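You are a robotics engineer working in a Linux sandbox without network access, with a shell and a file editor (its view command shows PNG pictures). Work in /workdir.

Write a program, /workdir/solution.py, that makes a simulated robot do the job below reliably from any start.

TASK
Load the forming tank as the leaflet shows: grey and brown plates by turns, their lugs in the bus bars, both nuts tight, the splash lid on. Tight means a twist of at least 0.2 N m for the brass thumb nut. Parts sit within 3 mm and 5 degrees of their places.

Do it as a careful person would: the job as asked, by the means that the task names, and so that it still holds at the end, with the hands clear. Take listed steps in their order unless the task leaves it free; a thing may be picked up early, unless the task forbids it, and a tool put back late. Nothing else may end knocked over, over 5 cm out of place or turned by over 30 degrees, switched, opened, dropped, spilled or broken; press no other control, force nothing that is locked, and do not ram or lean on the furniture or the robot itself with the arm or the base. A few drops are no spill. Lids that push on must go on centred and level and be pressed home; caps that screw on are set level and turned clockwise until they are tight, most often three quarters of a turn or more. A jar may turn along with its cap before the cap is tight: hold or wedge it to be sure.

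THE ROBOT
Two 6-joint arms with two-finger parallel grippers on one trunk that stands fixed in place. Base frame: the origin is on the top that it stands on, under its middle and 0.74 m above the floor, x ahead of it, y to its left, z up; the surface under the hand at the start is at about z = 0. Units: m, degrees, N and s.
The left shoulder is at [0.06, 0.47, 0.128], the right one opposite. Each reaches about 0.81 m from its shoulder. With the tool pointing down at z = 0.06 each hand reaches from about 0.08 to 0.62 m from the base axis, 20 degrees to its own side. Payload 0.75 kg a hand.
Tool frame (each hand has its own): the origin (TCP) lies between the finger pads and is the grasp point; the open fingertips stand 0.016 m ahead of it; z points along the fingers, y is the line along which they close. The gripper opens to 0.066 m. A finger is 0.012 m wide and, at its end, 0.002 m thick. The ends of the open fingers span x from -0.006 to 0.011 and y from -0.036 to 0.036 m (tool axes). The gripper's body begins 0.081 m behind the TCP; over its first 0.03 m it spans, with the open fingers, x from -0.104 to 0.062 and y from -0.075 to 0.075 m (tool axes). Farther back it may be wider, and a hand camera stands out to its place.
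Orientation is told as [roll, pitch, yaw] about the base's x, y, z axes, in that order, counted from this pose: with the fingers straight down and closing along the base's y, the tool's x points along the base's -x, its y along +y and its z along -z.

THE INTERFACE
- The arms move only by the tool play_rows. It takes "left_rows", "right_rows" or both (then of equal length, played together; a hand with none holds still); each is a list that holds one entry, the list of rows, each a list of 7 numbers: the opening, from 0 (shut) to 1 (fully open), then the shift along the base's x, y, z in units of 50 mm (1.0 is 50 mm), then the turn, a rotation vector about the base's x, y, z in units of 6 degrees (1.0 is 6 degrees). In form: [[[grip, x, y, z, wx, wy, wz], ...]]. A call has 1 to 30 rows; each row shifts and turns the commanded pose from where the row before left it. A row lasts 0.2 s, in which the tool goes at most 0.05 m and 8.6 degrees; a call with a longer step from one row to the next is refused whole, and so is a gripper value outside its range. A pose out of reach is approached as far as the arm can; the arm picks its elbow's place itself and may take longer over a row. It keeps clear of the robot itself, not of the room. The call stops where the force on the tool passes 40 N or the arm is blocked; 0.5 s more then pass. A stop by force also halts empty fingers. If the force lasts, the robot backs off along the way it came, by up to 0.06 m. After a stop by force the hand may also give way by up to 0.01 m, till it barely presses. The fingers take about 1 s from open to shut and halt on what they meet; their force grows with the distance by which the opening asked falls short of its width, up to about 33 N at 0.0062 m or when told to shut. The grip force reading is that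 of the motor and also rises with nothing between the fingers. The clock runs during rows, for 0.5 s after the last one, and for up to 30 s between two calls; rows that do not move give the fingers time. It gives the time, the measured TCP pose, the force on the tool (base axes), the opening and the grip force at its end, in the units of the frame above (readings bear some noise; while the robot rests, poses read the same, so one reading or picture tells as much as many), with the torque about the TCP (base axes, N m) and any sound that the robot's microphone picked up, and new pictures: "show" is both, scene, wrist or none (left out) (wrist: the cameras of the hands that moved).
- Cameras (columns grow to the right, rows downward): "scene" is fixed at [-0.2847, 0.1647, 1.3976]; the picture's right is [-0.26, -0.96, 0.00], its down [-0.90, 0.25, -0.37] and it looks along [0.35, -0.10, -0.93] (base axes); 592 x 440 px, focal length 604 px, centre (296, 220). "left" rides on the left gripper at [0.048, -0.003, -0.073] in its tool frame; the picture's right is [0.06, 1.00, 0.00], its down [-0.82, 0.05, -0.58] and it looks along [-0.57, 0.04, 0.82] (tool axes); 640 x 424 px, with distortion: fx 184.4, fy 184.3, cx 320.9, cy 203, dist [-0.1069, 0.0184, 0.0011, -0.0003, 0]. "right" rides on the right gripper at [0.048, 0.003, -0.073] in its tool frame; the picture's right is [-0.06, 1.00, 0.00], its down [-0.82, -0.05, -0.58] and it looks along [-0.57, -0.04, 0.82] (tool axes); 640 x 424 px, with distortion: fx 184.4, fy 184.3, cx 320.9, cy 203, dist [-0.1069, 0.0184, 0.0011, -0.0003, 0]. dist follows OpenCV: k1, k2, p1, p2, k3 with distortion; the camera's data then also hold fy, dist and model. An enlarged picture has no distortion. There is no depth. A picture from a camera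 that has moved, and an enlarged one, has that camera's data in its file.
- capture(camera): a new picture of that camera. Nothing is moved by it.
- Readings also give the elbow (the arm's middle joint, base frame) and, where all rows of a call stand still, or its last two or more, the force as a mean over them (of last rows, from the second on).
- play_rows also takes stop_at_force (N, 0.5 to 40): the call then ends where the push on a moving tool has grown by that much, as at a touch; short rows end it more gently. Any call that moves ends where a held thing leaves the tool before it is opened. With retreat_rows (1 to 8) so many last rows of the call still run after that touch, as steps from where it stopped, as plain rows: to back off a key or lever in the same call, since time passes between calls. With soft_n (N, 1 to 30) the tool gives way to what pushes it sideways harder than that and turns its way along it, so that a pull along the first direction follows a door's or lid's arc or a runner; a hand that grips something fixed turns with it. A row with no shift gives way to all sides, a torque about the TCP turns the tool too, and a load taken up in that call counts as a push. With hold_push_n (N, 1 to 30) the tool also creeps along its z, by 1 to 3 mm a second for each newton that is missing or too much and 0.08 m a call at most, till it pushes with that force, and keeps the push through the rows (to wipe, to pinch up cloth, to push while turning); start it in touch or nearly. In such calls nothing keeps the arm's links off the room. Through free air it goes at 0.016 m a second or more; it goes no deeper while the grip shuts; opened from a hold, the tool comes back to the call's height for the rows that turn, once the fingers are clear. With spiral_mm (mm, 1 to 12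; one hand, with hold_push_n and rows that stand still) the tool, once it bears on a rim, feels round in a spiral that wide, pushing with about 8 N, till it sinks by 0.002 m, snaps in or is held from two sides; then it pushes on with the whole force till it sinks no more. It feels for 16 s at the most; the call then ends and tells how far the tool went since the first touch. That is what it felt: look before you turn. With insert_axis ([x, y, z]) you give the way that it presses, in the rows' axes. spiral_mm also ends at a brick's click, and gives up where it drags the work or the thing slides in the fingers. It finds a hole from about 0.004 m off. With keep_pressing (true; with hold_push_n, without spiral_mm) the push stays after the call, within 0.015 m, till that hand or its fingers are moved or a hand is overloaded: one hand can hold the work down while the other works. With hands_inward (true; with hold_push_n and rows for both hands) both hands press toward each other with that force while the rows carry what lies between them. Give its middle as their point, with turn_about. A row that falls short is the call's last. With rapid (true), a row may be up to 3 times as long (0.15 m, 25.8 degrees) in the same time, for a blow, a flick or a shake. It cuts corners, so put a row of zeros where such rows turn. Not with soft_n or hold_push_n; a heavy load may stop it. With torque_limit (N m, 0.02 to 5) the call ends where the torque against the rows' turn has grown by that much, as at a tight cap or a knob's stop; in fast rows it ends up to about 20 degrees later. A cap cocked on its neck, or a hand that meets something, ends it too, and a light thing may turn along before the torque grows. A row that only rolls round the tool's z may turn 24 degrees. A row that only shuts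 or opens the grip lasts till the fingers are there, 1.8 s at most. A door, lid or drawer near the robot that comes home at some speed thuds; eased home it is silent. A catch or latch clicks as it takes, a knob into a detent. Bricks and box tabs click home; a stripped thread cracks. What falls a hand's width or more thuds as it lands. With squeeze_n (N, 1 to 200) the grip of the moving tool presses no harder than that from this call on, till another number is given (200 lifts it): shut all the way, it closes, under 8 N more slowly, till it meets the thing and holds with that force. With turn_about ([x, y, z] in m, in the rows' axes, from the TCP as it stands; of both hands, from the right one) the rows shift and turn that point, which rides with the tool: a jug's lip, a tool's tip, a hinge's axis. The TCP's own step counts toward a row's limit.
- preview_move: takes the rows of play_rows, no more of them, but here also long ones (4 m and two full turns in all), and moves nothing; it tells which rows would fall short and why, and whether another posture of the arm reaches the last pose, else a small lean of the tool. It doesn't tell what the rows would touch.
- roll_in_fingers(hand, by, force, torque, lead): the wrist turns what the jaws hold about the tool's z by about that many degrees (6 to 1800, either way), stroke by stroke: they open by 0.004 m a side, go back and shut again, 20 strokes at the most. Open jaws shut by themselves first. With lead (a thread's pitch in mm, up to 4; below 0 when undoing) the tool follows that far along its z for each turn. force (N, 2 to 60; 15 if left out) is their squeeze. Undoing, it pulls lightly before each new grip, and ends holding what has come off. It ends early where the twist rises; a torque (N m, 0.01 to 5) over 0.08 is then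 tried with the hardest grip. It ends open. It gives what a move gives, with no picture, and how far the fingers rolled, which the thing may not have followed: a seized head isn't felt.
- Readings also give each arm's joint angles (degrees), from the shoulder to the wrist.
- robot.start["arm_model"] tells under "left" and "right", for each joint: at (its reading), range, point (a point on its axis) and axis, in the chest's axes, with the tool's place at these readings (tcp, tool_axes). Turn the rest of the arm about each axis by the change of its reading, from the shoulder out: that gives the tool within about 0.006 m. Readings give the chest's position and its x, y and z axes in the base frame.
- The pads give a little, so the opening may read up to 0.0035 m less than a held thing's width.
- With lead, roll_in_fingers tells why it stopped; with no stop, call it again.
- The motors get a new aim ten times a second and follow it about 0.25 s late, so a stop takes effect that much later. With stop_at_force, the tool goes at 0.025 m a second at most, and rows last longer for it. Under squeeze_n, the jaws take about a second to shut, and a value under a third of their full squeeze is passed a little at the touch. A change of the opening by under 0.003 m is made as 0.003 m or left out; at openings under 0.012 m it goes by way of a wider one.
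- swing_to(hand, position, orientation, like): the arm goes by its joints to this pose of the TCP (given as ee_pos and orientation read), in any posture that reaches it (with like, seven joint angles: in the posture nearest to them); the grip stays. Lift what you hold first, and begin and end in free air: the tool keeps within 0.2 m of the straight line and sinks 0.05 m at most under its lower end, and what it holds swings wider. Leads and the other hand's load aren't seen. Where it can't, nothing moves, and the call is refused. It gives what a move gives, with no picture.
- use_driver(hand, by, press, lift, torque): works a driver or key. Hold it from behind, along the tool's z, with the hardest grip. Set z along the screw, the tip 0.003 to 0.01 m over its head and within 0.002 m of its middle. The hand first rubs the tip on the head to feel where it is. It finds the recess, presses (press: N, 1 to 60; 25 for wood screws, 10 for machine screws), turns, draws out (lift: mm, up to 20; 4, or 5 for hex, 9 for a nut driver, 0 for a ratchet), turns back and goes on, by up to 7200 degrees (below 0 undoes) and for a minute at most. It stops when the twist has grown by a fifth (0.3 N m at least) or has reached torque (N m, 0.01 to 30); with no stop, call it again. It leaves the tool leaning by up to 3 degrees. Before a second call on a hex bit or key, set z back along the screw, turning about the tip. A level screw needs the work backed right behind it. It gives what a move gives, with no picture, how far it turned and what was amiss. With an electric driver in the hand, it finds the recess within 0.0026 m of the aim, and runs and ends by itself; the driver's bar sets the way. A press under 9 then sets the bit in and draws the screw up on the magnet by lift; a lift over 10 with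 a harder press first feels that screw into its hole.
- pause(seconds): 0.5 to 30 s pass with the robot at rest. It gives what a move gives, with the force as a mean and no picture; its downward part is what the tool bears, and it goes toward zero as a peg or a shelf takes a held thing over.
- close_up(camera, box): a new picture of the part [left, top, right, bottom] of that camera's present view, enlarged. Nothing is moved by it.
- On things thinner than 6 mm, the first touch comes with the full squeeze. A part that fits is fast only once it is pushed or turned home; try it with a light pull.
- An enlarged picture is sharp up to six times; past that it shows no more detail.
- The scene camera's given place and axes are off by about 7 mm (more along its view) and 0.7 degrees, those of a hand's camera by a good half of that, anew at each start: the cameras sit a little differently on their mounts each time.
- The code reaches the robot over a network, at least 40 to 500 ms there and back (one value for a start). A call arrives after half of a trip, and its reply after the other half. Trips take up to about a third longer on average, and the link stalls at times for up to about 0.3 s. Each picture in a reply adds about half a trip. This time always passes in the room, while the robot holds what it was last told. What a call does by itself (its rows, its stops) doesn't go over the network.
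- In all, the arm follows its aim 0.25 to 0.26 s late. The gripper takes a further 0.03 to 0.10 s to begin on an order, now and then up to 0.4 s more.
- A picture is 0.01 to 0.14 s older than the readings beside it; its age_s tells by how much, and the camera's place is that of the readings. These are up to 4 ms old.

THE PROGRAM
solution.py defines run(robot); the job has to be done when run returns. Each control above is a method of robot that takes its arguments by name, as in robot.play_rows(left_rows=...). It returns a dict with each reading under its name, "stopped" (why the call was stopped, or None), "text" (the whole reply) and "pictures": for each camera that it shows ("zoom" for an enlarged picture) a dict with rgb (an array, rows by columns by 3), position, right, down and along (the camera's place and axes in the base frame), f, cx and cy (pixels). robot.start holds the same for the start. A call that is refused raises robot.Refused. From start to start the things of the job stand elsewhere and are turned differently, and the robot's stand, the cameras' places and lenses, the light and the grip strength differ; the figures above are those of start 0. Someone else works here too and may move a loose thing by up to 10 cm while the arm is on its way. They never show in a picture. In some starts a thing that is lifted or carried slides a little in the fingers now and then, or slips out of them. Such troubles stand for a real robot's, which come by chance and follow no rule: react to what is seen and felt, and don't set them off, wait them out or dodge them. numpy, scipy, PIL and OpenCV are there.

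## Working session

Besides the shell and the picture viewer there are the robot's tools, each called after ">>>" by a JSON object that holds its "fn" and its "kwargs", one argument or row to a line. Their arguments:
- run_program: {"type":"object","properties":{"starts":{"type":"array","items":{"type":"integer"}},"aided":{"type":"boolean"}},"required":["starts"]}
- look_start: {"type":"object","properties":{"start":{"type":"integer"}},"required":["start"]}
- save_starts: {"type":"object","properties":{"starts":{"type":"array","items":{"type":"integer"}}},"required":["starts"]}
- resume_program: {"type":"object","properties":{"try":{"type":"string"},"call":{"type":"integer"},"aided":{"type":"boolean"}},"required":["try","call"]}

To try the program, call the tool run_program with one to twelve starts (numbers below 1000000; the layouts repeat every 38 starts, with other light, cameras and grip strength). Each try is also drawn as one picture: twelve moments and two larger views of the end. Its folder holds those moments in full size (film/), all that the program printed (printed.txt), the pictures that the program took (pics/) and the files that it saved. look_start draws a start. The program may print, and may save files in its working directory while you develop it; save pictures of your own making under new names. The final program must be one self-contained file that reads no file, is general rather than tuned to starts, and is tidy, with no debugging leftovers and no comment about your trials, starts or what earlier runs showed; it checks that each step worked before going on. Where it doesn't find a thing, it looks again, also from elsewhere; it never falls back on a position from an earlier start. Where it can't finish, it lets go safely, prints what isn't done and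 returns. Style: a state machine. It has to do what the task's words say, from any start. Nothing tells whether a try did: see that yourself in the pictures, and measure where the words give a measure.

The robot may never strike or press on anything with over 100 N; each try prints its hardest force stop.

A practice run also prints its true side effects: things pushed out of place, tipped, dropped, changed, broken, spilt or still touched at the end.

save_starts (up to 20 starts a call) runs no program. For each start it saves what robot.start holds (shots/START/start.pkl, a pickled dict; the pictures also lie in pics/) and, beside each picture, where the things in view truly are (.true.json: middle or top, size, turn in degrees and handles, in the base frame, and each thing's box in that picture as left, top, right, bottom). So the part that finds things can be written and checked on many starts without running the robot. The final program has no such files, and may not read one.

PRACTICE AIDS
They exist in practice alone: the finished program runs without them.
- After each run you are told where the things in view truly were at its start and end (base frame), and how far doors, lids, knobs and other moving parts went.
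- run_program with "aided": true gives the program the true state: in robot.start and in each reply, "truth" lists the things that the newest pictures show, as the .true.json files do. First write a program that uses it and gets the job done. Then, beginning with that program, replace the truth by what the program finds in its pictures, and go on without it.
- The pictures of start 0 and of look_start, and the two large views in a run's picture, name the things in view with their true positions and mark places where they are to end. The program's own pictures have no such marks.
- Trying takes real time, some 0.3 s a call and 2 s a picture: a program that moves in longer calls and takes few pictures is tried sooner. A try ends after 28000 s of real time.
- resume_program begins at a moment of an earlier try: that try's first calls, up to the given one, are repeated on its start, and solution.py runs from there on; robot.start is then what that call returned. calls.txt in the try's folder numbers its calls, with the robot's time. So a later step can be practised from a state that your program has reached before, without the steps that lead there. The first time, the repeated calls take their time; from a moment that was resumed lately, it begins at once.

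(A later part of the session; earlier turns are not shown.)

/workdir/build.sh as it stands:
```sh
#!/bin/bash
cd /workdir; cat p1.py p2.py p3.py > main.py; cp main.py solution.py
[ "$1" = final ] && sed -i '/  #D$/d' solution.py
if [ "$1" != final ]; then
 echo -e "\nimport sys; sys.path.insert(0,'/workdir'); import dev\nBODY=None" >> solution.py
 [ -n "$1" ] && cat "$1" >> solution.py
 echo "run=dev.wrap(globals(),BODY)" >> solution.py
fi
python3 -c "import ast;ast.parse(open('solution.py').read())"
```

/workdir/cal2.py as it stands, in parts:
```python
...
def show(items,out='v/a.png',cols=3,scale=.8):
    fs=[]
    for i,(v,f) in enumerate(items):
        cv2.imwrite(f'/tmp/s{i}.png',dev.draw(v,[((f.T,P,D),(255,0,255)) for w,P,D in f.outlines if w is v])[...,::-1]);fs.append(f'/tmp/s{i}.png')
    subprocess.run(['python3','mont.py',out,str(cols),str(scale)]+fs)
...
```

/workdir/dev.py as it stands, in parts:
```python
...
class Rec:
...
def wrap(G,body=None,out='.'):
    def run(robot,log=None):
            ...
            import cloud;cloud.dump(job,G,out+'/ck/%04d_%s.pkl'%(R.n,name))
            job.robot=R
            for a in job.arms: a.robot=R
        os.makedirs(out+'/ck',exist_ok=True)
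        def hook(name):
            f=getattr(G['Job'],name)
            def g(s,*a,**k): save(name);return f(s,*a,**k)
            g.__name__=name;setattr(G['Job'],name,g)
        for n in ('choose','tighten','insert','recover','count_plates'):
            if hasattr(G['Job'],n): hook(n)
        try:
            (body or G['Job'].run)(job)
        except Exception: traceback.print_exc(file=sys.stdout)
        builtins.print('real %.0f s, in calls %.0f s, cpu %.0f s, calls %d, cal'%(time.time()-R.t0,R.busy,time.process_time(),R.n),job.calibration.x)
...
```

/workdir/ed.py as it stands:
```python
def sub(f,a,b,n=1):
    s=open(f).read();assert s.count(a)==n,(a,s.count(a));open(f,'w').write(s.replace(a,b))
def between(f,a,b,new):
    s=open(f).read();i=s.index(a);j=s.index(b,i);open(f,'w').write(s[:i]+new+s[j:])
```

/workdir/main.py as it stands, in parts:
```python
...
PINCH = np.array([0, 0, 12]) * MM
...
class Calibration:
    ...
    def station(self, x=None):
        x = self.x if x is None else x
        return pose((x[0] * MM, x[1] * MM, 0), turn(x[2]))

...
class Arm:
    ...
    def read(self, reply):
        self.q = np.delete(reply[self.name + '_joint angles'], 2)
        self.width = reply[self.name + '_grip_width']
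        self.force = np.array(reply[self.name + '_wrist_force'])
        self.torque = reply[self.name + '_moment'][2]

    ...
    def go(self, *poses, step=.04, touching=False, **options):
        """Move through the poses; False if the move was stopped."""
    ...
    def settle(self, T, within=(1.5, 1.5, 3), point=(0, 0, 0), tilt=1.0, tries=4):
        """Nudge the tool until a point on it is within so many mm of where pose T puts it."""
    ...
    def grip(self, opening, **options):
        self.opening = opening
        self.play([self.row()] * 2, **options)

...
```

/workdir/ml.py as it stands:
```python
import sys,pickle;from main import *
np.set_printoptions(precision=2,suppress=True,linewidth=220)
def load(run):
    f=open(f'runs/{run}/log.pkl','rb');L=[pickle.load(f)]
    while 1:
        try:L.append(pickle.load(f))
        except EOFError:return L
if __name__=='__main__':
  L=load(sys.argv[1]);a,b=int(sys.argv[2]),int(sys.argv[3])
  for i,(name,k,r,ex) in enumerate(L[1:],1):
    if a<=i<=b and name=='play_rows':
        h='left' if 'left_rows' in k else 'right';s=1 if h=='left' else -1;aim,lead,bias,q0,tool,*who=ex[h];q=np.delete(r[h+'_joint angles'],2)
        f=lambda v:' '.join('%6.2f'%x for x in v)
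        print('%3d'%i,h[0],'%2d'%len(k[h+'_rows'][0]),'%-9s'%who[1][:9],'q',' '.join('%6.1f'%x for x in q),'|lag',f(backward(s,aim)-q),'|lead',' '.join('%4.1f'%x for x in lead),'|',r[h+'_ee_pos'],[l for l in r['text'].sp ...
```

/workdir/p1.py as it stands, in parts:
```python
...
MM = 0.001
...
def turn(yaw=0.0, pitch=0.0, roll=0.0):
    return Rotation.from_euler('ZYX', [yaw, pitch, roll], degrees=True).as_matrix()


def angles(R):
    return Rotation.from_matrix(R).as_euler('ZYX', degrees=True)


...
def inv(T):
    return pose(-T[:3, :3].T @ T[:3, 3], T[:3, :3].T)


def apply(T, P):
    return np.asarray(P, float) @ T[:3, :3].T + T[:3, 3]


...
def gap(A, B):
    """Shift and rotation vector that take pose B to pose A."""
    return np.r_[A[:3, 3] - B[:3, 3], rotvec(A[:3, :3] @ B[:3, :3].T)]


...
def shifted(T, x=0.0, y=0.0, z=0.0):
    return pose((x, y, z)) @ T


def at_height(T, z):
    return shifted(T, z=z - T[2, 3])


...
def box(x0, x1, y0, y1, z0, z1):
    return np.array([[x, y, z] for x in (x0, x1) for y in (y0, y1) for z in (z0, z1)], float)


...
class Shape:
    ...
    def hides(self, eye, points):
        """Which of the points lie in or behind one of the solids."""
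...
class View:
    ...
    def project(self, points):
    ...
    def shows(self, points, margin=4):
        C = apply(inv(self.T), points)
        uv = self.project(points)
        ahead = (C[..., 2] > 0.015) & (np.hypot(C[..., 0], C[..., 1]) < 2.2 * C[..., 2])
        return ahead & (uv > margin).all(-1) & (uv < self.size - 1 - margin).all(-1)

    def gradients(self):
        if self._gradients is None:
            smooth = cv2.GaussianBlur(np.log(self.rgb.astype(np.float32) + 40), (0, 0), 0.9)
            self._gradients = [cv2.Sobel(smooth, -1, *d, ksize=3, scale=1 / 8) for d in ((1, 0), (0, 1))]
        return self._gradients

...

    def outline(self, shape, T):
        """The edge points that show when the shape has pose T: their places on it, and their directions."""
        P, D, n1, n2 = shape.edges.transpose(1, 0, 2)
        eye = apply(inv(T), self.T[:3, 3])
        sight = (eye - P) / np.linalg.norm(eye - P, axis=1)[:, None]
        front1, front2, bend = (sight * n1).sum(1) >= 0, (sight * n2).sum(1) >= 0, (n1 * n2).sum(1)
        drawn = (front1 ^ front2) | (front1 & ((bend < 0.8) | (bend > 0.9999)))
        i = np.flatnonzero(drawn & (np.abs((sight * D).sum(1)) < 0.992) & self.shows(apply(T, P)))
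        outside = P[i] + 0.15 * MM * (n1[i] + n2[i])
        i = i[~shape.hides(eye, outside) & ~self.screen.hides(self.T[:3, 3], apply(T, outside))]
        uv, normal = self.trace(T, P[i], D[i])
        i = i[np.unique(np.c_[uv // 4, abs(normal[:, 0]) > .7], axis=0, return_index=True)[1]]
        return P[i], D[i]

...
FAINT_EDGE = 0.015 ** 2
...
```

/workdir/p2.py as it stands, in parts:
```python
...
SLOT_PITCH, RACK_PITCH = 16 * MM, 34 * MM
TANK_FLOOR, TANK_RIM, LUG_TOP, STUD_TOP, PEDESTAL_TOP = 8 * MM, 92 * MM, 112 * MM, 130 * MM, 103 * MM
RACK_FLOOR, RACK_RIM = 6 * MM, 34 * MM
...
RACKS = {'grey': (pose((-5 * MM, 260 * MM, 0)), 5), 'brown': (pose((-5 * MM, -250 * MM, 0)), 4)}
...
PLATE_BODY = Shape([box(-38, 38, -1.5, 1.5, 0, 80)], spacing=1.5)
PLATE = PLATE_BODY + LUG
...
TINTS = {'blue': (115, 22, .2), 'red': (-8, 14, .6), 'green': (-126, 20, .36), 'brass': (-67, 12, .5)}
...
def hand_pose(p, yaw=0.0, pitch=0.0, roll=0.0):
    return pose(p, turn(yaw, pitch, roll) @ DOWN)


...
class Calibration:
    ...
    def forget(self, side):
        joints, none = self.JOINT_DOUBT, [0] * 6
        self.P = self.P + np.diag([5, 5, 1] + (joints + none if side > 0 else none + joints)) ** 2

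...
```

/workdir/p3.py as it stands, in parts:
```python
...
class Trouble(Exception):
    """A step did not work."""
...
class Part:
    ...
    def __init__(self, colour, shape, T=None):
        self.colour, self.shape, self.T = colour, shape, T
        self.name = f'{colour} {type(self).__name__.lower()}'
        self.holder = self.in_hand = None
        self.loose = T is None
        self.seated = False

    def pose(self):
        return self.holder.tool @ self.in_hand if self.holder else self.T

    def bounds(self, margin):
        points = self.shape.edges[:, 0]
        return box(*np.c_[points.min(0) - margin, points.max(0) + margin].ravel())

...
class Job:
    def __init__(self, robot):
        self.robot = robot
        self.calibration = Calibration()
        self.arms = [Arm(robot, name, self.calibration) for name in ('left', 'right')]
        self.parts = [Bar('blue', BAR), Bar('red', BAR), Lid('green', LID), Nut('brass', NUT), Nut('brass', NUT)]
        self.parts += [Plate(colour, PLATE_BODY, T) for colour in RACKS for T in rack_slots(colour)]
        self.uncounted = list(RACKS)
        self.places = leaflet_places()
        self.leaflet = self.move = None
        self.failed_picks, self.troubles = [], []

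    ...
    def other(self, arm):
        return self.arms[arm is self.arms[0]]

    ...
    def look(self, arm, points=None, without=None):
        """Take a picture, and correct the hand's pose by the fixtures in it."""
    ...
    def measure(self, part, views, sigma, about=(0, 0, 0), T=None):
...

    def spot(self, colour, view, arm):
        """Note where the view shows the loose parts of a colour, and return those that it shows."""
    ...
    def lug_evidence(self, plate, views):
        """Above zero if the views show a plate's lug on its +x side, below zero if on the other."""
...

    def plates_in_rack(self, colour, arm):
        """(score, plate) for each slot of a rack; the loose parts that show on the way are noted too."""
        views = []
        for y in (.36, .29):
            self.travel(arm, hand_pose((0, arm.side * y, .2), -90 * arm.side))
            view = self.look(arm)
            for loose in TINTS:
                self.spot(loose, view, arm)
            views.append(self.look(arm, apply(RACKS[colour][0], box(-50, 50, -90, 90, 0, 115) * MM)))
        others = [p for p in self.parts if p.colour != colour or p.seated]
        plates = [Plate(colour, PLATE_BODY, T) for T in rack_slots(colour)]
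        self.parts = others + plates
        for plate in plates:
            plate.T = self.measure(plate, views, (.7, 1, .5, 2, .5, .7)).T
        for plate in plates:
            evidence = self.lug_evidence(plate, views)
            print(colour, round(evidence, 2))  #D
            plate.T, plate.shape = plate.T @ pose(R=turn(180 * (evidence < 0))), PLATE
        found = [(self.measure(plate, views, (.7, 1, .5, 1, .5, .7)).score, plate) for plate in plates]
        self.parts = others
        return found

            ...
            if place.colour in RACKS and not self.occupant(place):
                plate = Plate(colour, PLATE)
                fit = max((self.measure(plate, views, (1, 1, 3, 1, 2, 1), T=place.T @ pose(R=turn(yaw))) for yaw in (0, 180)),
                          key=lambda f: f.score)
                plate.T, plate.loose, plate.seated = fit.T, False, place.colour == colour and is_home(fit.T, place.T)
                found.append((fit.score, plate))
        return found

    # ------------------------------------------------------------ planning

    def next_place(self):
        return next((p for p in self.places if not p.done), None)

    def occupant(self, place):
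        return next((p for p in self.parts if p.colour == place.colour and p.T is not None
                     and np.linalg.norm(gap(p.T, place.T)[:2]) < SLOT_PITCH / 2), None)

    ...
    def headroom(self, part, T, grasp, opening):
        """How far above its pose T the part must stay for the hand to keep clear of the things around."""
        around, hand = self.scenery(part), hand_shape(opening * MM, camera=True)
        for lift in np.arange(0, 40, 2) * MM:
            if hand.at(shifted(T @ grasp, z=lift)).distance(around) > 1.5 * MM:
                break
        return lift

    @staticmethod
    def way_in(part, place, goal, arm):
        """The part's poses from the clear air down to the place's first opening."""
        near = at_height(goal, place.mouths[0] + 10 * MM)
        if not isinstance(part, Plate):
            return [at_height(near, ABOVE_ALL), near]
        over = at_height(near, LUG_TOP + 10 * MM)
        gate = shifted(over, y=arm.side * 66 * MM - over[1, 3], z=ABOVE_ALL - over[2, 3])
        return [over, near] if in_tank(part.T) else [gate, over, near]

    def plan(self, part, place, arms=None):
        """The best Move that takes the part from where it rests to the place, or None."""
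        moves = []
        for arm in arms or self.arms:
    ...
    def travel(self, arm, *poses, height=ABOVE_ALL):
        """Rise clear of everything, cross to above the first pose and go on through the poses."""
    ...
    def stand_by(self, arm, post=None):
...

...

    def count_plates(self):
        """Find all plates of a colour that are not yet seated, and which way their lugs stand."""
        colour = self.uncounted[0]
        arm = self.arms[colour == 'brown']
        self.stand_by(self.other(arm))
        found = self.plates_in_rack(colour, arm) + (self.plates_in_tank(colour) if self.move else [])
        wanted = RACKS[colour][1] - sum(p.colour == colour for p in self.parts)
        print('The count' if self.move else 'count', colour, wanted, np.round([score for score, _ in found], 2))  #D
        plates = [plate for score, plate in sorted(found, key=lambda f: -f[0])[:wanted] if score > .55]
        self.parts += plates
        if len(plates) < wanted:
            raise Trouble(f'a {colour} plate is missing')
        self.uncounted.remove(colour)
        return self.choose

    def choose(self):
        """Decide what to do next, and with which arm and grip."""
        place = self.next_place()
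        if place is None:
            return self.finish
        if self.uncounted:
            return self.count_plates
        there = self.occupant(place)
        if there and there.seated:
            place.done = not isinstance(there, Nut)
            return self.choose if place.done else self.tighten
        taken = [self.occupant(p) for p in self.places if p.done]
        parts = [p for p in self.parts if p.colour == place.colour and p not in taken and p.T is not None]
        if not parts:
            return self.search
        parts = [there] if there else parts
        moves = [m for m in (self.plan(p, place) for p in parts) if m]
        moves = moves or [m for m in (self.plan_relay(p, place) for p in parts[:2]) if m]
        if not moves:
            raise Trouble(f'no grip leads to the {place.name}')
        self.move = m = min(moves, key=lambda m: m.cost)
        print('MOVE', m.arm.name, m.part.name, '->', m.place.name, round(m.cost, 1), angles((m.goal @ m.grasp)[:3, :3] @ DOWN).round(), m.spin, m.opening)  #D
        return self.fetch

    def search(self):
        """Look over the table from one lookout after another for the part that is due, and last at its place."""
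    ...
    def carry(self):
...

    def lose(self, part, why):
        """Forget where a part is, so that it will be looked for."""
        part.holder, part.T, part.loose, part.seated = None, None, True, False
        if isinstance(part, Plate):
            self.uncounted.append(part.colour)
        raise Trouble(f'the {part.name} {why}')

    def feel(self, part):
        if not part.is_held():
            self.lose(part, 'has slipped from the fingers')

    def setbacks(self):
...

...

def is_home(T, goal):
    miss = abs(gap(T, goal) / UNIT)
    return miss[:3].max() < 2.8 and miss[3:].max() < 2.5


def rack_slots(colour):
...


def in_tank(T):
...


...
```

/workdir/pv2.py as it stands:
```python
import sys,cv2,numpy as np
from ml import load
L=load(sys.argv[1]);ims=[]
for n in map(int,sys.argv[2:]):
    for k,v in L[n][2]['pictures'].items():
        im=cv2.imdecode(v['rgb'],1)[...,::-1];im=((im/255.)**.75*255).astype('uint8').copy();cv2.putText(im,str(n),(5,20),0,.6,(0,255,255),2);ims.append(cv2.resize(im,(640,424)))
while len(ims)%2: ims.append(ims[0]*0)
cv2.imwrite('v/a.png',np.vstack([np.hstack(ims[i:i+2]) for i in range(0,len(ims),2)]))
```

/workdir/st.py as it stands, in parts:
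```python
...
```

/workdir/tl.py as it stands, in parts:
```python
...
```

```bash
cd /workdir && python3 tl.py 020_start30 424 436 | cut -c1-220; grep -h -E "MOVED|gone" runs/01[6-9]_*/printed.txt runs/020_*/printed.txt | cut -c1-150; python3 pv2.py 020_start30 432 433
```

```text
424 play_ r 3 ('go', 'fetch') t 770.5 [0.1725, -0.3705, 0.0226] [-0.2, -34.2, -179.9] F [0.7, -0.3, 3.8] w 0.0439 0.1 [] 
425 play_ r 2 ('go', 'settle') t 771.7 [0.1729, -0.3702, 0.0209] [-0.3, -34.2, -179.9] F [2.3, -0.1, 6.8] w 0.0439 0.1 [] 
426 play_ r 2 ('grip', 'fetch') t 773.2 [0.1724, -0.3718, 0.0208] [-0.2, -34.4, -180.0] F [1.1, -2.3, 8.6] w 0.0232 29.1 [] 
427 play_ r 5 ('go', 'carry') t 775.4 [0.1726, -0.3716, 0.0721] [-0.2, -34.4, -179.9] F [0.1, -0.7, 0.8] w 0.0 22.9 [] 
428 play_ r 2 ('grip', 'recover') t 777.0 [0.1726, -0.3716, 0.0721] [-0.2, -34.4, -179.9] F [-0.2, 0.2, 1.5] w 0.0361 0.1 [] 
429 play_ r 18 ('go', 'travel') t 781.4 [0.2616, -0.3104, 0.2028] [1.2, 0.1, 90.6] F [-2.3, -3.0, -3.1] w 0.0361 0.0 [] 
430 play_ r 2 ('grip', 'stand_by') t 783.4 [0.2616, -0.3104, 0.2028] [1.2, 0.1, 90.6] F [2.1, 0.9, 0.9] w 0.066 0.0 [] 
431 captu r 0 ('look', 'search') t None None None F None w None None [] []
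432 play_ r 18 ('go', 'travel') t 789.0 [0.175, -0.372, 0.0698] [-0.5, -33.7, -179.6] F [0.4, 0.7, 3.4] w 0.0439 0.0 [] 
433 captu r 0 ('look', 'fetch') t None None None F None w None None [] []
434 play_ r 18 ('go', 'travel') t 794.1 [0.2595, -0.3115, 0.2] [1.0, -0.3, 90.4] F [-2.9, -2.8, -3.5] w 0.0439 0.1 [] 
435 play_ r 2 ('grip', 'stand_by') t 796.1 [0.2593, -0.3116, 0.2001] [1.1, -0.2, 90.4] F [-0.3, -0.5, -1.4] w 0.066 0.1 [] 
436 captu r 0 ('look', 'search') t None None None F None w None None [] []
[374 486s] Trouble: the red bar has not gone home
[278 526s] Trouble: the red bar is gone from where it lay
[295 444s] MOVED [  0.6 -22.4  -0.5   0.2  -0.    0.5]
[331 461s] MOVED [ 21.7   4.4  -0.7   0.2   0.1 153.4]
[333 464s] MOVED [ 59.8  11.1   0.6   0.3   0.1 150.1]
[441 768s] MOVED [ 80.3 -53.9   1.5   0.    0.  165. ]
[296 488s] MOVED [-10.3 -18.8  -2.1  -0.4   0.5  -0.2]
[324 464s] MOVED [36.9 46.5  0.7  0.   0.1  3. ]
[284 384s] MOVED [21.4 -6.2 -2.4 -0.  -0.3 -0.2]
[310 418s] MOVED [ 12.2  -8.8  -2.3   0.5   0.4 179.6]
[329 610s] MOVED [ -5.  -19.6  -1.3  -0.    0.   -0.6]
[332 616s] MOVED [ 3.6 20.9 -0.9  0.1 -0.   0.1]
[337 622s] MOVED [ -2.7 -19.2   1.   -0.3   0.   -0. ]
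[252 394s] MOVED [ -5.  -17.1  -1.1  -0.   -0.   -0.1]
[254 399s] Trouble: the blue bar is gone from where it lay
[282 438s] MOVED [-14.7 -21.   -0.3  -0.1   0.1  -0.5]
[371 584s] Trouble: the red bar is gone from where it lay
[433 789s] Trouble: the brass nut is gone from where it lay
[504 953s] Trouble: the brass nut is gone from where it lay
[537 1033s] Trouble: the brass nut is gone from where it lay
[569 1113s] Trouble: the brass nut is gone from where it lay
[284 424s] MOVED [-4.1 19.8 -2.7  0.1  0.   0.2]
```

View /workdir/v/a.png

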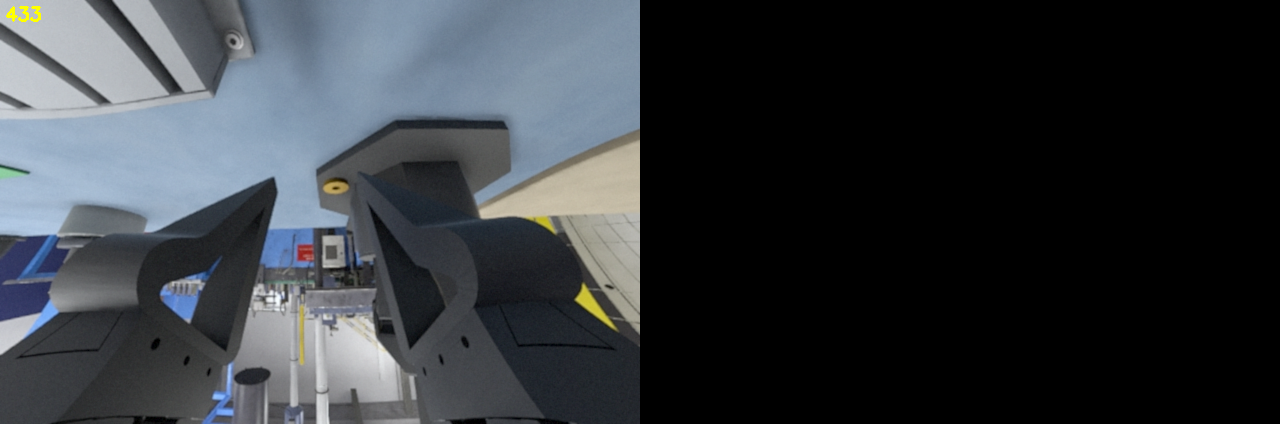

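```bash
cd /workdir && grep -h -E "SLID" runs/018_*/printed.txt runs/020_*/printed.txt | cut -c1-120; grep -h "] lug" runs/020_*/log.txt | awk '{print $4}' | sort -n | tr '\n' ' '; echo; grep -h -E "\] (grey|brown) " runs/020_*/log.txt | awk '{print ($4<0?-$4:$4)}' | sort -n | tr '\n' ' '; echo; grep -h "] count" runs/020_*/log.txt; python3 bias.py bar 020 | tail -12; python3 st.py 020
```

```text
[185 312s] SLID 0.65 0.71 [ 0.9  3.1 -0.9  1.3  0.2  0.2]
[194 322s] SLID 0.62 0.7 [ 0.   2.9 -0.4  1.3  0.1  0.3]
[323 434s] SLID 0.55 0.66 [-16.8  -0.3  -3.   -0.   -2.   -0.6]
[347 643s] SLID 0.48 0.74 [19.2 -0.2 -0.2  0.   0.2  0.4]
[375 687s] SLID 0.63 0.79 [12.7  0.2 -0.4  0.  -0.1  0.2]
[273 382s] SLID 0.51 0.76 [16.7 -0.2  1.2 -0.   0.2 -0. ]
[26 47s] SLID 0.56 0.63 [ 7.8 -0.1 -5.8  0.   0.9 -0.8]
[614 760s] SLID 0.7 0.75 [-0.4  0.1 -2.2 -0.1  5.7  0. ]
[477 717s] SLID 3.5 0.51 0.64 [ 0.4  0.6  0.3  0.1  8.9 -0. ]
0.07 0.08 0.29 0.3 0.3 0.32 0.36 0.36 0.39 0.39 0.41 0.43 0.43 0.44 0.45 0.45 0.45 0.46 0.47 0.49 0.5 0.51 0.53 0.53 0.54 0.54 0.55 0.56 0.56 0.58 0.58 0.58 0.59 0.59 0.6 0.62 0.63 0.64 0.65 0.65 0.66 0.66 0.67 0.68 0.69 0.69 0.69 0.7 0.7 0.7 0.71 0.71 0.71 0.71 0.71 0.74 0.75 0.76 0.77 0.79 0.79 0.8 0.8 0.85 0.86 0.88 0.88 0.9 0.97 0.99 1.0 
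-0.0 0.02 0.03 0.03 0.04 0.06 0.06 0.06 0.07 0.07 0.08 0.1 0.11 0.12 0.16 0.17 0.18 0.41 0.55 0.55 0.67 0.67 0.69 0.73 0.74 0.76 0.76 0.77 0.77 0.78 0.78 0.78 0.8 0.82 0.82 0.83 0.85 0.86 0.86 0.86 0.86 0.87 0.87 0.87 0.87 0.88 0.88 0.88 0.88 0.89 0.91 0.91 0.91 0.91 0.91 0.91 0.91 0.92 0.93 0.94 0.95 0.95 0.95 0.95 0.96 0.96 0.97 0.97 0.98 0.98 1 1.0 1.01 1.02 1.03 1.03 1.03 1.04 1.04 1.06 1.06 1.07 1.08 1.09 1.1 1.11 1.11 1.12 1.13 1.13 1.14 1.16 1.17 1.19 1.19 1.23 1.23 1.24 1.26 1.27 1.28 1.3 1.3 1.31 1.31 1.32 1.35 1.37 1.38 
[11 23s] count grey 5 [0.72 0.77 0.75 0.53 0.67]
[17 33s] count grey 5 [0.78 0.84 0.84 0.76 0.73]
[23 43s] count brown 4 [0.72 0.78 0.81 0.76]
[12 24s] count grey 5 [0.62 0.63 0.71 0.58 0.66]
[19 33s] count brown 4 [0.73 0.82 0.84 0.81]
[11 20s] count grey 5 [0.76 0.78 0.77 0.64 0.55]
[17 28s] count brown 4 [0.72 0.8  0.85 0.79]
[11 23s] count grey 5 [0.63 0.7  0.67 0.66 0.67]
[17 31s] count brown 4 [0.72 0.77 0.85 0.79]
[11 24s] count grey 5 [0.84 0.87 0.85 0.78 0.69]
[17 33s] count brown 4 [0.75 0.79 0.85 0.81]
[11 21s] count grey 5 [0.78 0.77 0.77 0.62 0.72]
[17 28s] count brown 4 [0.77 0.78 0.85 0.78]
[12 22s] count grey 5 [0.58 0.72 0.65 0.66 0.63]
[19 32s] count brown 4 [0.73 0.77 0.8  0.78]
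[11 19s] count grey 5 [0.69 0.65 0.69 0.59 0.68]
[17 28s] count brown 4 [0.77 0.8  0.82 0.78]
020_start14 ('blue', 'l', '-20.') 4 est-true [0.2 0.4 2.9] sd [0.1 0.7 0.4] feet [-5.3]
020_start14 ('red', 'r', '-10.') 3 est-true [-0.1  0.2  2.4] sd [0.2 0.1 0.4] feet [-11.3]
020_start16 ('blue', 'l', '-28.') 3 est-true [ 0.5 -0.3  1.2] sd [0.3 0.1 0.1] feet [-9.5]
020_start16 ('red', 'r', '0.') 3 est-true [ 0.5 -0.3 -2.5] sd [0.1 0.1 0.2] feet [-9.0]
020_start30 ('blue', 'l', '-10.') 3 est-true [-0.2  0.7 -0.9] sd [0.1 0.2 0.1] feet [-9.5]
020_start30 ('red', 'r', '0.') 2 est-true [-0.2  0.6  0.1] sd [0. 0. 0.] feet [-10.7]
020_start5 ('blue', 'l', '-10.') 5 est-true [ 0.   0.1 -0. ] sd [0.4 0.3 0.3] feet [-0.3, -12.5]
020_start5 ('red', 'r', '0.') 2 est-true [ 0.  -0.1 -1.3] sd [0. 0. 0.] feet [-9.2]
020_start7 ('blue', 'l', '0.') 3 est-true [ 0.3  1.2 -1.8] sd [0.3 0.  0.4] feet [-11.6]
020_start7 ('red', 'r', '-10.') 3 est-true [-0.2 -0.3 -0.7] sd [0.1 0.2 0. ] feet [-10.8]
('bar', 'check') 10 mean [ 0.78  0.77  0.09  0.11 -0.12  0.07 -0.39 -0.04] 
     min [ 0.73  0.72 -0.4  -0.2  -0.4  -0.1  -1.   -0.4 ] max [0.81 0.82 0.6  0.5  0.2  0.2  1.1  0.3 ]
('bar', 'entered') 11 mean [ -0.24   0.11 -10.27   0.07  -0.11  -0.12  -9.06] 
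     min [ -1.   -0.8 -12.9  -1.3  -0.6  -0.4 -12.5] max [ 1.1  1.  -6.7  3.5  0.3  0.2 -0.3]
('bar', 'grip') 10 mean [15.86 -0.18 -0.2  -0.08 -0.01  0.08 -0.03] 
     min [15.8 -2.2 -1.1 -1.1 -0.2 -0.2 -0.5] max [15.9  0.8  0.5  1.3  0.3  0.4  0.3]
('bar', 'looks') 11 mean [2.82] 
     min [2] max [4]
('lid', 'check') 4 mean [ 0.81  0.78  0.4  -0.3   0.75 -0.32  0.23 -0.03] 
     min [ 0.78  0.75 -0.4  -1.5   0.2  -0.4   0.   -0.2 ] max [ 0.83  0.81  1.2   1.1   1.1  -0.2   0.5   0.2 ]
('lid', 'entered') 8 mean [ 0.1   0.2  -8.8  -0.25  0.01  0.03 -8.09] 
     min [ -0.6  -1.6 -11.1  -0.8  -0.3  -0.2 -10.4] max [ 1.2  1.7 -6.6  0.5  0.3  0.4 -5.4]
('lid', 'grip') 4 mean [10.85 -0.3   0.05 -0.95 -0.05 -0.03 -0.05] 
     min [10.8 -0.6 -0.7 -1.3 -0.3 -0.2 -0.1] max [10.9  0.2  1.3 -0.3  0.1  0.1 -0. ]
('lid', 'looks') 8 mean [2.75] 
     min [2] max [4]
('nut', 'check') 9 mean [ 0.83  0.8   0.03 -0.01  0.14  0.21 -0.09  0.03] 
     min [ 0.74  0.65 -0.7  -0.6  -0.6  -0.   -0.6  -0.1 ] max [0.91 0.87 0.6  0.4  0.5  0.7  0.4  0.2 ]
('nut', 'entered') 12 mean [ 0.18  0.89 -2.58 -0.28  0.2  -0.03 -2.31] 
     min [-0.7 -0.7 -4.2 -6.1 -1.2 -1.1 -4.1] max [0.8 5.5 0.5 1.5 3.8 0.7 1. ]
('nut', 'grip') 10 mean [23.96 -0.64  0.19 -0.04  0.05  0.02 -0.08] 
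     min [23.2 -3.  -1.3 -1.7 -0.3 -0.4 -0.6] max [24.8  1.   4.6  0.7  0.4  0.2  0.4]
('nut', 'looks') 12 mean [2.33] 
     min [1] max [3]
('nut', 'see') 36 mean [ 0.75  0.78  0.22  0.06  3.42  0.23  0.13 15.  ] 
     min [ 0.35  0.52 -0.4  -0.5  -0.6  -0.1  -0.3  -0.  ] max [ 0.91  0.9   0.9   0.4   7.8   0.7   0.8  60.  ]
('nut', 'twist') 76 mean [  0.02   0.2  123.89] 
     min [  0.02   0.   101.1 ] max [  0.03   0.42 140.6 ]
('plate', 'check') 71 mean [ 0.76  0.78  0.14 -0.15 -0.13 -0.05 -0.13  0.03] 
     min [ 0.62  0.56 -1.1  -1.9  -1.4  -1.2  -0.7  -0.6 ] max [0.88 0.87 1.   1.9  0.1  1.4  0.5  0.6 ]
('plate', 'entered') 72 mean [  0.17  -0.04 -10.77  -0.05  -0.01  -0.07 -10.65] 
     min [ -1.3  -1.6 -14.6  -0.8  -0.6  -0.7 -14.4] max [ 1.1  1.7 -6.5  0.6  0.4  0.5 -6.3]
('plate', 'grip') 78 mean [ 1.68 -0.04  0.21 -0.37  0.07  0.01 -0.01] 
     min [ 1.5 -1.8 -1.6 -3.1 -0.4 -0.4 -0.4] max [3.8 1.8 1.6 1.9 0.5 0.5 0.6]
('plate', 'looks') 72 mean [2.22] 
     min [1] max [6]
```

```bash
cd /workdir && cp p3.py p3_c5.py && cp p2.py p2_c5.py && cp p1.py p1_c5.py && cat > e1.py <<'E'
from ed import *
f='p3.py'
sub(f,"""        self.holder = self.in_hand = None
        self.loose = T is None""","""        self.holder = self.in_hand = self.last = None
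        self.loose = T is None""")
between(f,"    def plates_in_rack(self, colour, arm):","    # ------------------------------------------------------------ planning",'''    def orient(self, plate, views):
        """Turn a plate, so far known by its outline alone, to the side where the views show its lug."""
        evidence = self.lug_evidence(plate, views)
        print(plate.colour, round(evidence, 2))  #D
        plate.T, plate.shape = plate.T @ pose(R=turn(180 * (evidence < 0))), PLATE

    def landings(self, plate):
        """(pose, sigma) for the ways in which a plate can come to rest below the spot where it was last known."""
        slots = [(p.T, TANK_RIM) for p in self.places if p.colour in RACKS]
        slots += [(T, RACK_RIM) for colour in RACKS for T in rack_slots(colour)]
        others = [p.T for p in self.parts if isinstance(p, Plate) and p.T is not None]
        for T, rim in slots:
            away = [np.linalg.norm(gap(T, other)[:2]) for other in (plate.last, *others)]
            if away[0] < 45 * MM and min(away[1:]) > SLOT_PITCH / 2:
                yield T, (.7, 1, .5, 2, .5, .7)
                for way in (1, -1):
                    for pitch, depth in ((11, 20), (13, 9), (20, 13)):
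                        yield at_height(T, rim - depth * MM) @ pose(R=turn(0, way * pitch)), (3, 1, 4, 2, 4, 1)
                    for lean in (18, 33) * (rim == RACK_RIM):
                        yield at_height(T, rim) @ pose(R=turn(0, 0, way * lean)), (4, 8, 1, 7, 1, 4)

    # ------------------------------------------------------------ planning''')
between(f,"    def count_plates(self):","    def choose(self):",'''    def count_plates(self):
        """See that each slot of the racks holds a plate, and which way its lug stands."""
        for arm, colour in zip(self.arms, RACKS):
            self.stand_by(self.other(arm))
            views = []
            for y in (.36, .29):
                self.travel(arm, hand_pose((0, arm.side * y, .2), -90 * arm.side))
                view = self.look(arm)
                for loose in TINTS:
                    self.spot(loose, view, arm)
                views.append(self.look(arm, apply(RACKS[colour][0], box(-50, 50, -90, 90, 0, 115) * MM)))
            plates = [p for p in self.parts if p.colour == colour and p.shape is PLATE_BODY]
            for plate in plates:
                plate.T = self.measure(plate, views, (.7, 1, .5, 2, .5, .7)).T
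            for plate in plates:
                self.orient(plate, views)
            scores = [self.measure(plate, views, (.7, 1, .5, 1, .5, .7)).score for plate in plates]
            print('count', np.round(scores, 2), np.round([clutter(views, p.T) for p in plates], 2))  #D
            for plate, score in zip(plates, scores):
                if score < .5:
                    plate.forget()
        return self.choose

    def find_plate(self):
        """Look from four sides for a plate that is not where it should be."""
        plate = next(p for p in self.parts if isinstance(p, Plate) and p.T is None)
        region = apply(at_height(pose(plate.last[:3, 3]), 0), box(-70, 70, -90, 90, 0, 130) * MM)
        views = []
        for y in (.36, .29):
            for arm in self.arms:
                self.stand_by(arm, hand_pose((0, arm.side * y, .2), -90 * arm.side))
                views.append(self.look(arm, region))
        plate.shape = PLATE_BODY
        fits = [self.measure(plate, views, sigma, T=T) for T, sigma in self.landings(plate)]
        fit = max(fits, key=lambda f: f.score - clutter(views, f.T))
        for f in sorted(fits, key=lambda f: clutter(views, f.T) - f.score)[:4]: print('  landing', round(f.score, 2), round(clutter(views, f.T), 2), (f.T[:3, 3] / MM).round(), angles(f.T[:3, :3]).round())  #D
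        if fit.score - clutter(views, fit.T) < .3:
            raise Trouble(f'the {plate.name} is not found')
        plate.T, plate.loose = fit.T, False
        self.orient(plate, views)
        plate.seated = any(p.colour == plate.colour and is_home(plate.T, p.T) for p in self.places)
        return self.choose

''' + "    def choose(self):")
sub(f,"""        if self.uncounted:
            return self.count_plates
""","""        plates = [p for p in self.parts if isinstance(p, Plate)]
        if any(p.T is None for p in plates):
            return self.find_plate
        if any(p.shape is PLATE_BODY for p in plates):
            return self.count_plates
""")
sub(f,"        self.uncounted = list(RACKS)\n","")
sub(f,"""        if not moves:
            raise Trouble(f'no grip""","""        if not moves:
            parts[self.setbacks() % len(parts)].forget()
            raise Trouble(f'no grip""")
between(f,"    def lose(self, part, why):","    def feel(self, part):",'''    @staticmethod
    def lose(part, why):
        part.forget()
        raise Trouble(f'the {part.name} {why}')

    def feel(self, part):''')
sub(f,"""    def bounds(self, margin):""",'''    def forget(self):
        """Give up where the part is, so that it will be looked for."""
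        self.last = self.pose()
        self.holder, self.T, self.loose, self.seated = None, None, True, False

    def bounds(self, margin):''')
sub(f,"""def is_home(T, goal):""",'''def clutter(views, T):
    """How much of a plate's face, which is plain, would be crossed by edges if the plate had pose T."""
    face = apply(T, np.mgrid[-32:33:8, 0:1, 6:75:1.5].reshape(3, -1).T * MM)
    edges = np.concatenate([view.edges_at(face) for view in views])
    return edges.mean() if len(edges) else 0.0


def is_home(T, goal):''')
sub('p1.py',"""    def outline(self, shape, T):""",'''    def edges_at(self, points):
        """From 0 to 1, how clear an edge lies at each of the points that show."""
        points = points[self.shows(points)]
        u, v = self.project(points[~self.screen.hides(self.T[:3, 3], points)]).round().astype(int).T
        e = sum((g[v, u] ** 2).sum(-1) for g in self.gradients())
        return e / (e + 9 * FAINT_EDGE)

    def outline(self, shape, T):''')
E
cat ed.py
```

```text
def sub(f,a,b,n=1):
    s=open(f).read();assert s.count(a)==n,(a,s.count(a));open(f,'w').write(s.replace(a,b))
def between(f,a,b,new):
    s=open(f).read();i=s.index(a);j=s.index(b,i);open(f,'w').write(s[:i]+new+s[j:])
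```

```bash
cd /workdir && python3 - <<'E'
s=open('e1.py').read()
s=s.replace("\n    # ------------------------------------------------------------ planning''')","\n''')")
s=s.replace("''' + \"    def choose(self):\")","''')")
s=s.replace("\n    def feel(self, part):''')","\n''')")
s=s.replace('''sub(f,"        self.uncounted = list(RACKS)\\n","")\n''','')
a=s.index('        """See that each slot of the racks');b=s.index('    def find_plate')
s=s[:a]+'''        """See that each slot of a rack holds a plate, and which way its lug stands."""
        colour, views = self.uncounted[0], []
        arm = self.arms[colour == 'brown']
        self.stand_by(self.other(arm))
        for y in (.36, .29):
            self.travel(arm, hand_pose((0, arm.side * y, .2), -90 * arm.side))
            view = self.look(arm)
            for loose in TINTS:
                self.spot(loose, view, arm)
            views.append(self.look(arm, apply(RACKS[colour][0], box(-50, 50, -90, 90, 0, 115) * MM)))
        plates = [p for p in self.parts if p.colour == colour]
        for plate in plates:
            plate.T = self.measure(plate, views, (.7, 1, .5, 2, .5, .7)).T
        for plate in plates:
            self.orient(plate, views)
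        for plate in plates:
            score = self.measure(plate, views, (.7, 1, .5, 1, .5, .7)).score
            print('count', round(score, 2), round(clutter(views, plate.T), 2))  #D
            if score < .5:
                plate.forget()
        self.uncounted.remove(colour)
        return self.choose

'''+s[b:]
s=s.replace('''"""        plates = [p for p in self.parts if isinstance(p, Plate)]
        if any(p.T is None for p in plates):
            return self.find_plate
        if any(p.shape is PLATE_BODY for p in plates):
            return self.count_plates
"""''','''"""        if self.uncounted:
            return self.count_plates
        if any(isinstance(p, Plate) and p.T is None for p in self.parts):
            return self.find_plate
"""''')
s+='''
sub(f,"self.travel(arm, shifted(expected @ grasp, z=48 * MM))","self.travel(arm, raised(expected, 48) @ grasp)")
sub(f,"""        pick = pose(apply(part.T, pinch), turn(yaw)) @ pose(-pinch) @ grasp
""","""        taken = part.T if part.T[2, 2] < .996 else pose(apply(part.T, pinch), turn(yaw)) @ pose(-pinch)
        pick = taken @ grasp
""")
sub(f,"arm.settle(shifted(pick, z=22 * MM), (2, 2, 6), PINCH, 2)","arm.settle(raised(taken, 22) @ grasp, (2, 2, 6), PINCH, 2)")
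sub(f,"arm.go(shifted(pick, z=2 * MM), step=.012)","arm.go(raised(taken, 2) @ grasp, step=.012)")
sub('p1.py',"def at_height(T, z):","""def raised(T, mm):
    return T @ pose((0, 0, mm * MM))


def at_height(T, z):""")
'''
open('e1.py','w').write(s)
E
python3 e1.py && cat > b7.py <<'E'
def BODY(job):
    rng=np.random.default_rng(int(abs(job.arms[0].q[0])*100));carry=Job.carry;dropped=set()
    def carry2(self):
        arm,part=self.move.arm,self.move.part
        if isinstance(part,Plate) and not in_tank(part.T) and id(part) not in dropped:
            dropped.add(id(part));d=rng.normal(size=2)*(1.2,1.5)
            arm.go(shifted(at_height(part.pose(),rng.uniform(38,50)*MM),*d*MM)@inv(part.in_hand),step=.015,touching=True)
            print('The drop',d,(part.pose()[:3,3]/MM).round())
            arm.grip(8*MM);self.lose(part,'was dropped')
        return carry(self)
    Job.carry=carry2
    fp=Job.find_plate
    def fp2(self):
        plate=next(p for p in self.parts if isinstance(p,Plate) and p.T is None)
        try: return fp(self)
        finally:
            S=self.calibration.station();c=apply(S,plate.last[:3,3])
            print('  truth',[(((apply(inv(S),t['centre']))/MM).round(),t['yaw'],t.get('tilt')) for t in self.robot.truth if 'plate' in t['name'] and (t.get('tilt',0)>4 or np.linalg.norm(np.array(t['centre'][:2])-c[:2])<.02)], 'est',None if plate.T is None else (apply(plate.T,(0,0,.052))/MM).round())
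    fp2.__name__='find_plate';Job.find_plate=fp2
    job.places=job.places[:9]
    job.run()
E
sed -i "s/'recover','count_plates')/'recover','count_plates','find_plate')/" dev.py; ./build.sh b7.py; cat cloud.py | head -40
```

```text
import pickle,types
def dump(o,G,path):
    class P(pickle.Pickler):
        def persistent_id(s,x):
            if isinstance(x,type) and G.get(x.__name__) is x and x.__module__ not in('builtins',) and not x.__module__.startswith(('scipy','numpy')): return x.__name__
            if isinstance(x,types.MethodType): return 'None'
    with open(path,'wb') as f: P(f).dump(o)
def load(G,path):
    class U(pickle.Unpickler):
        def persistent_load(s,n): return G.get(n)
    return U(open(path,'rb')).load()
```

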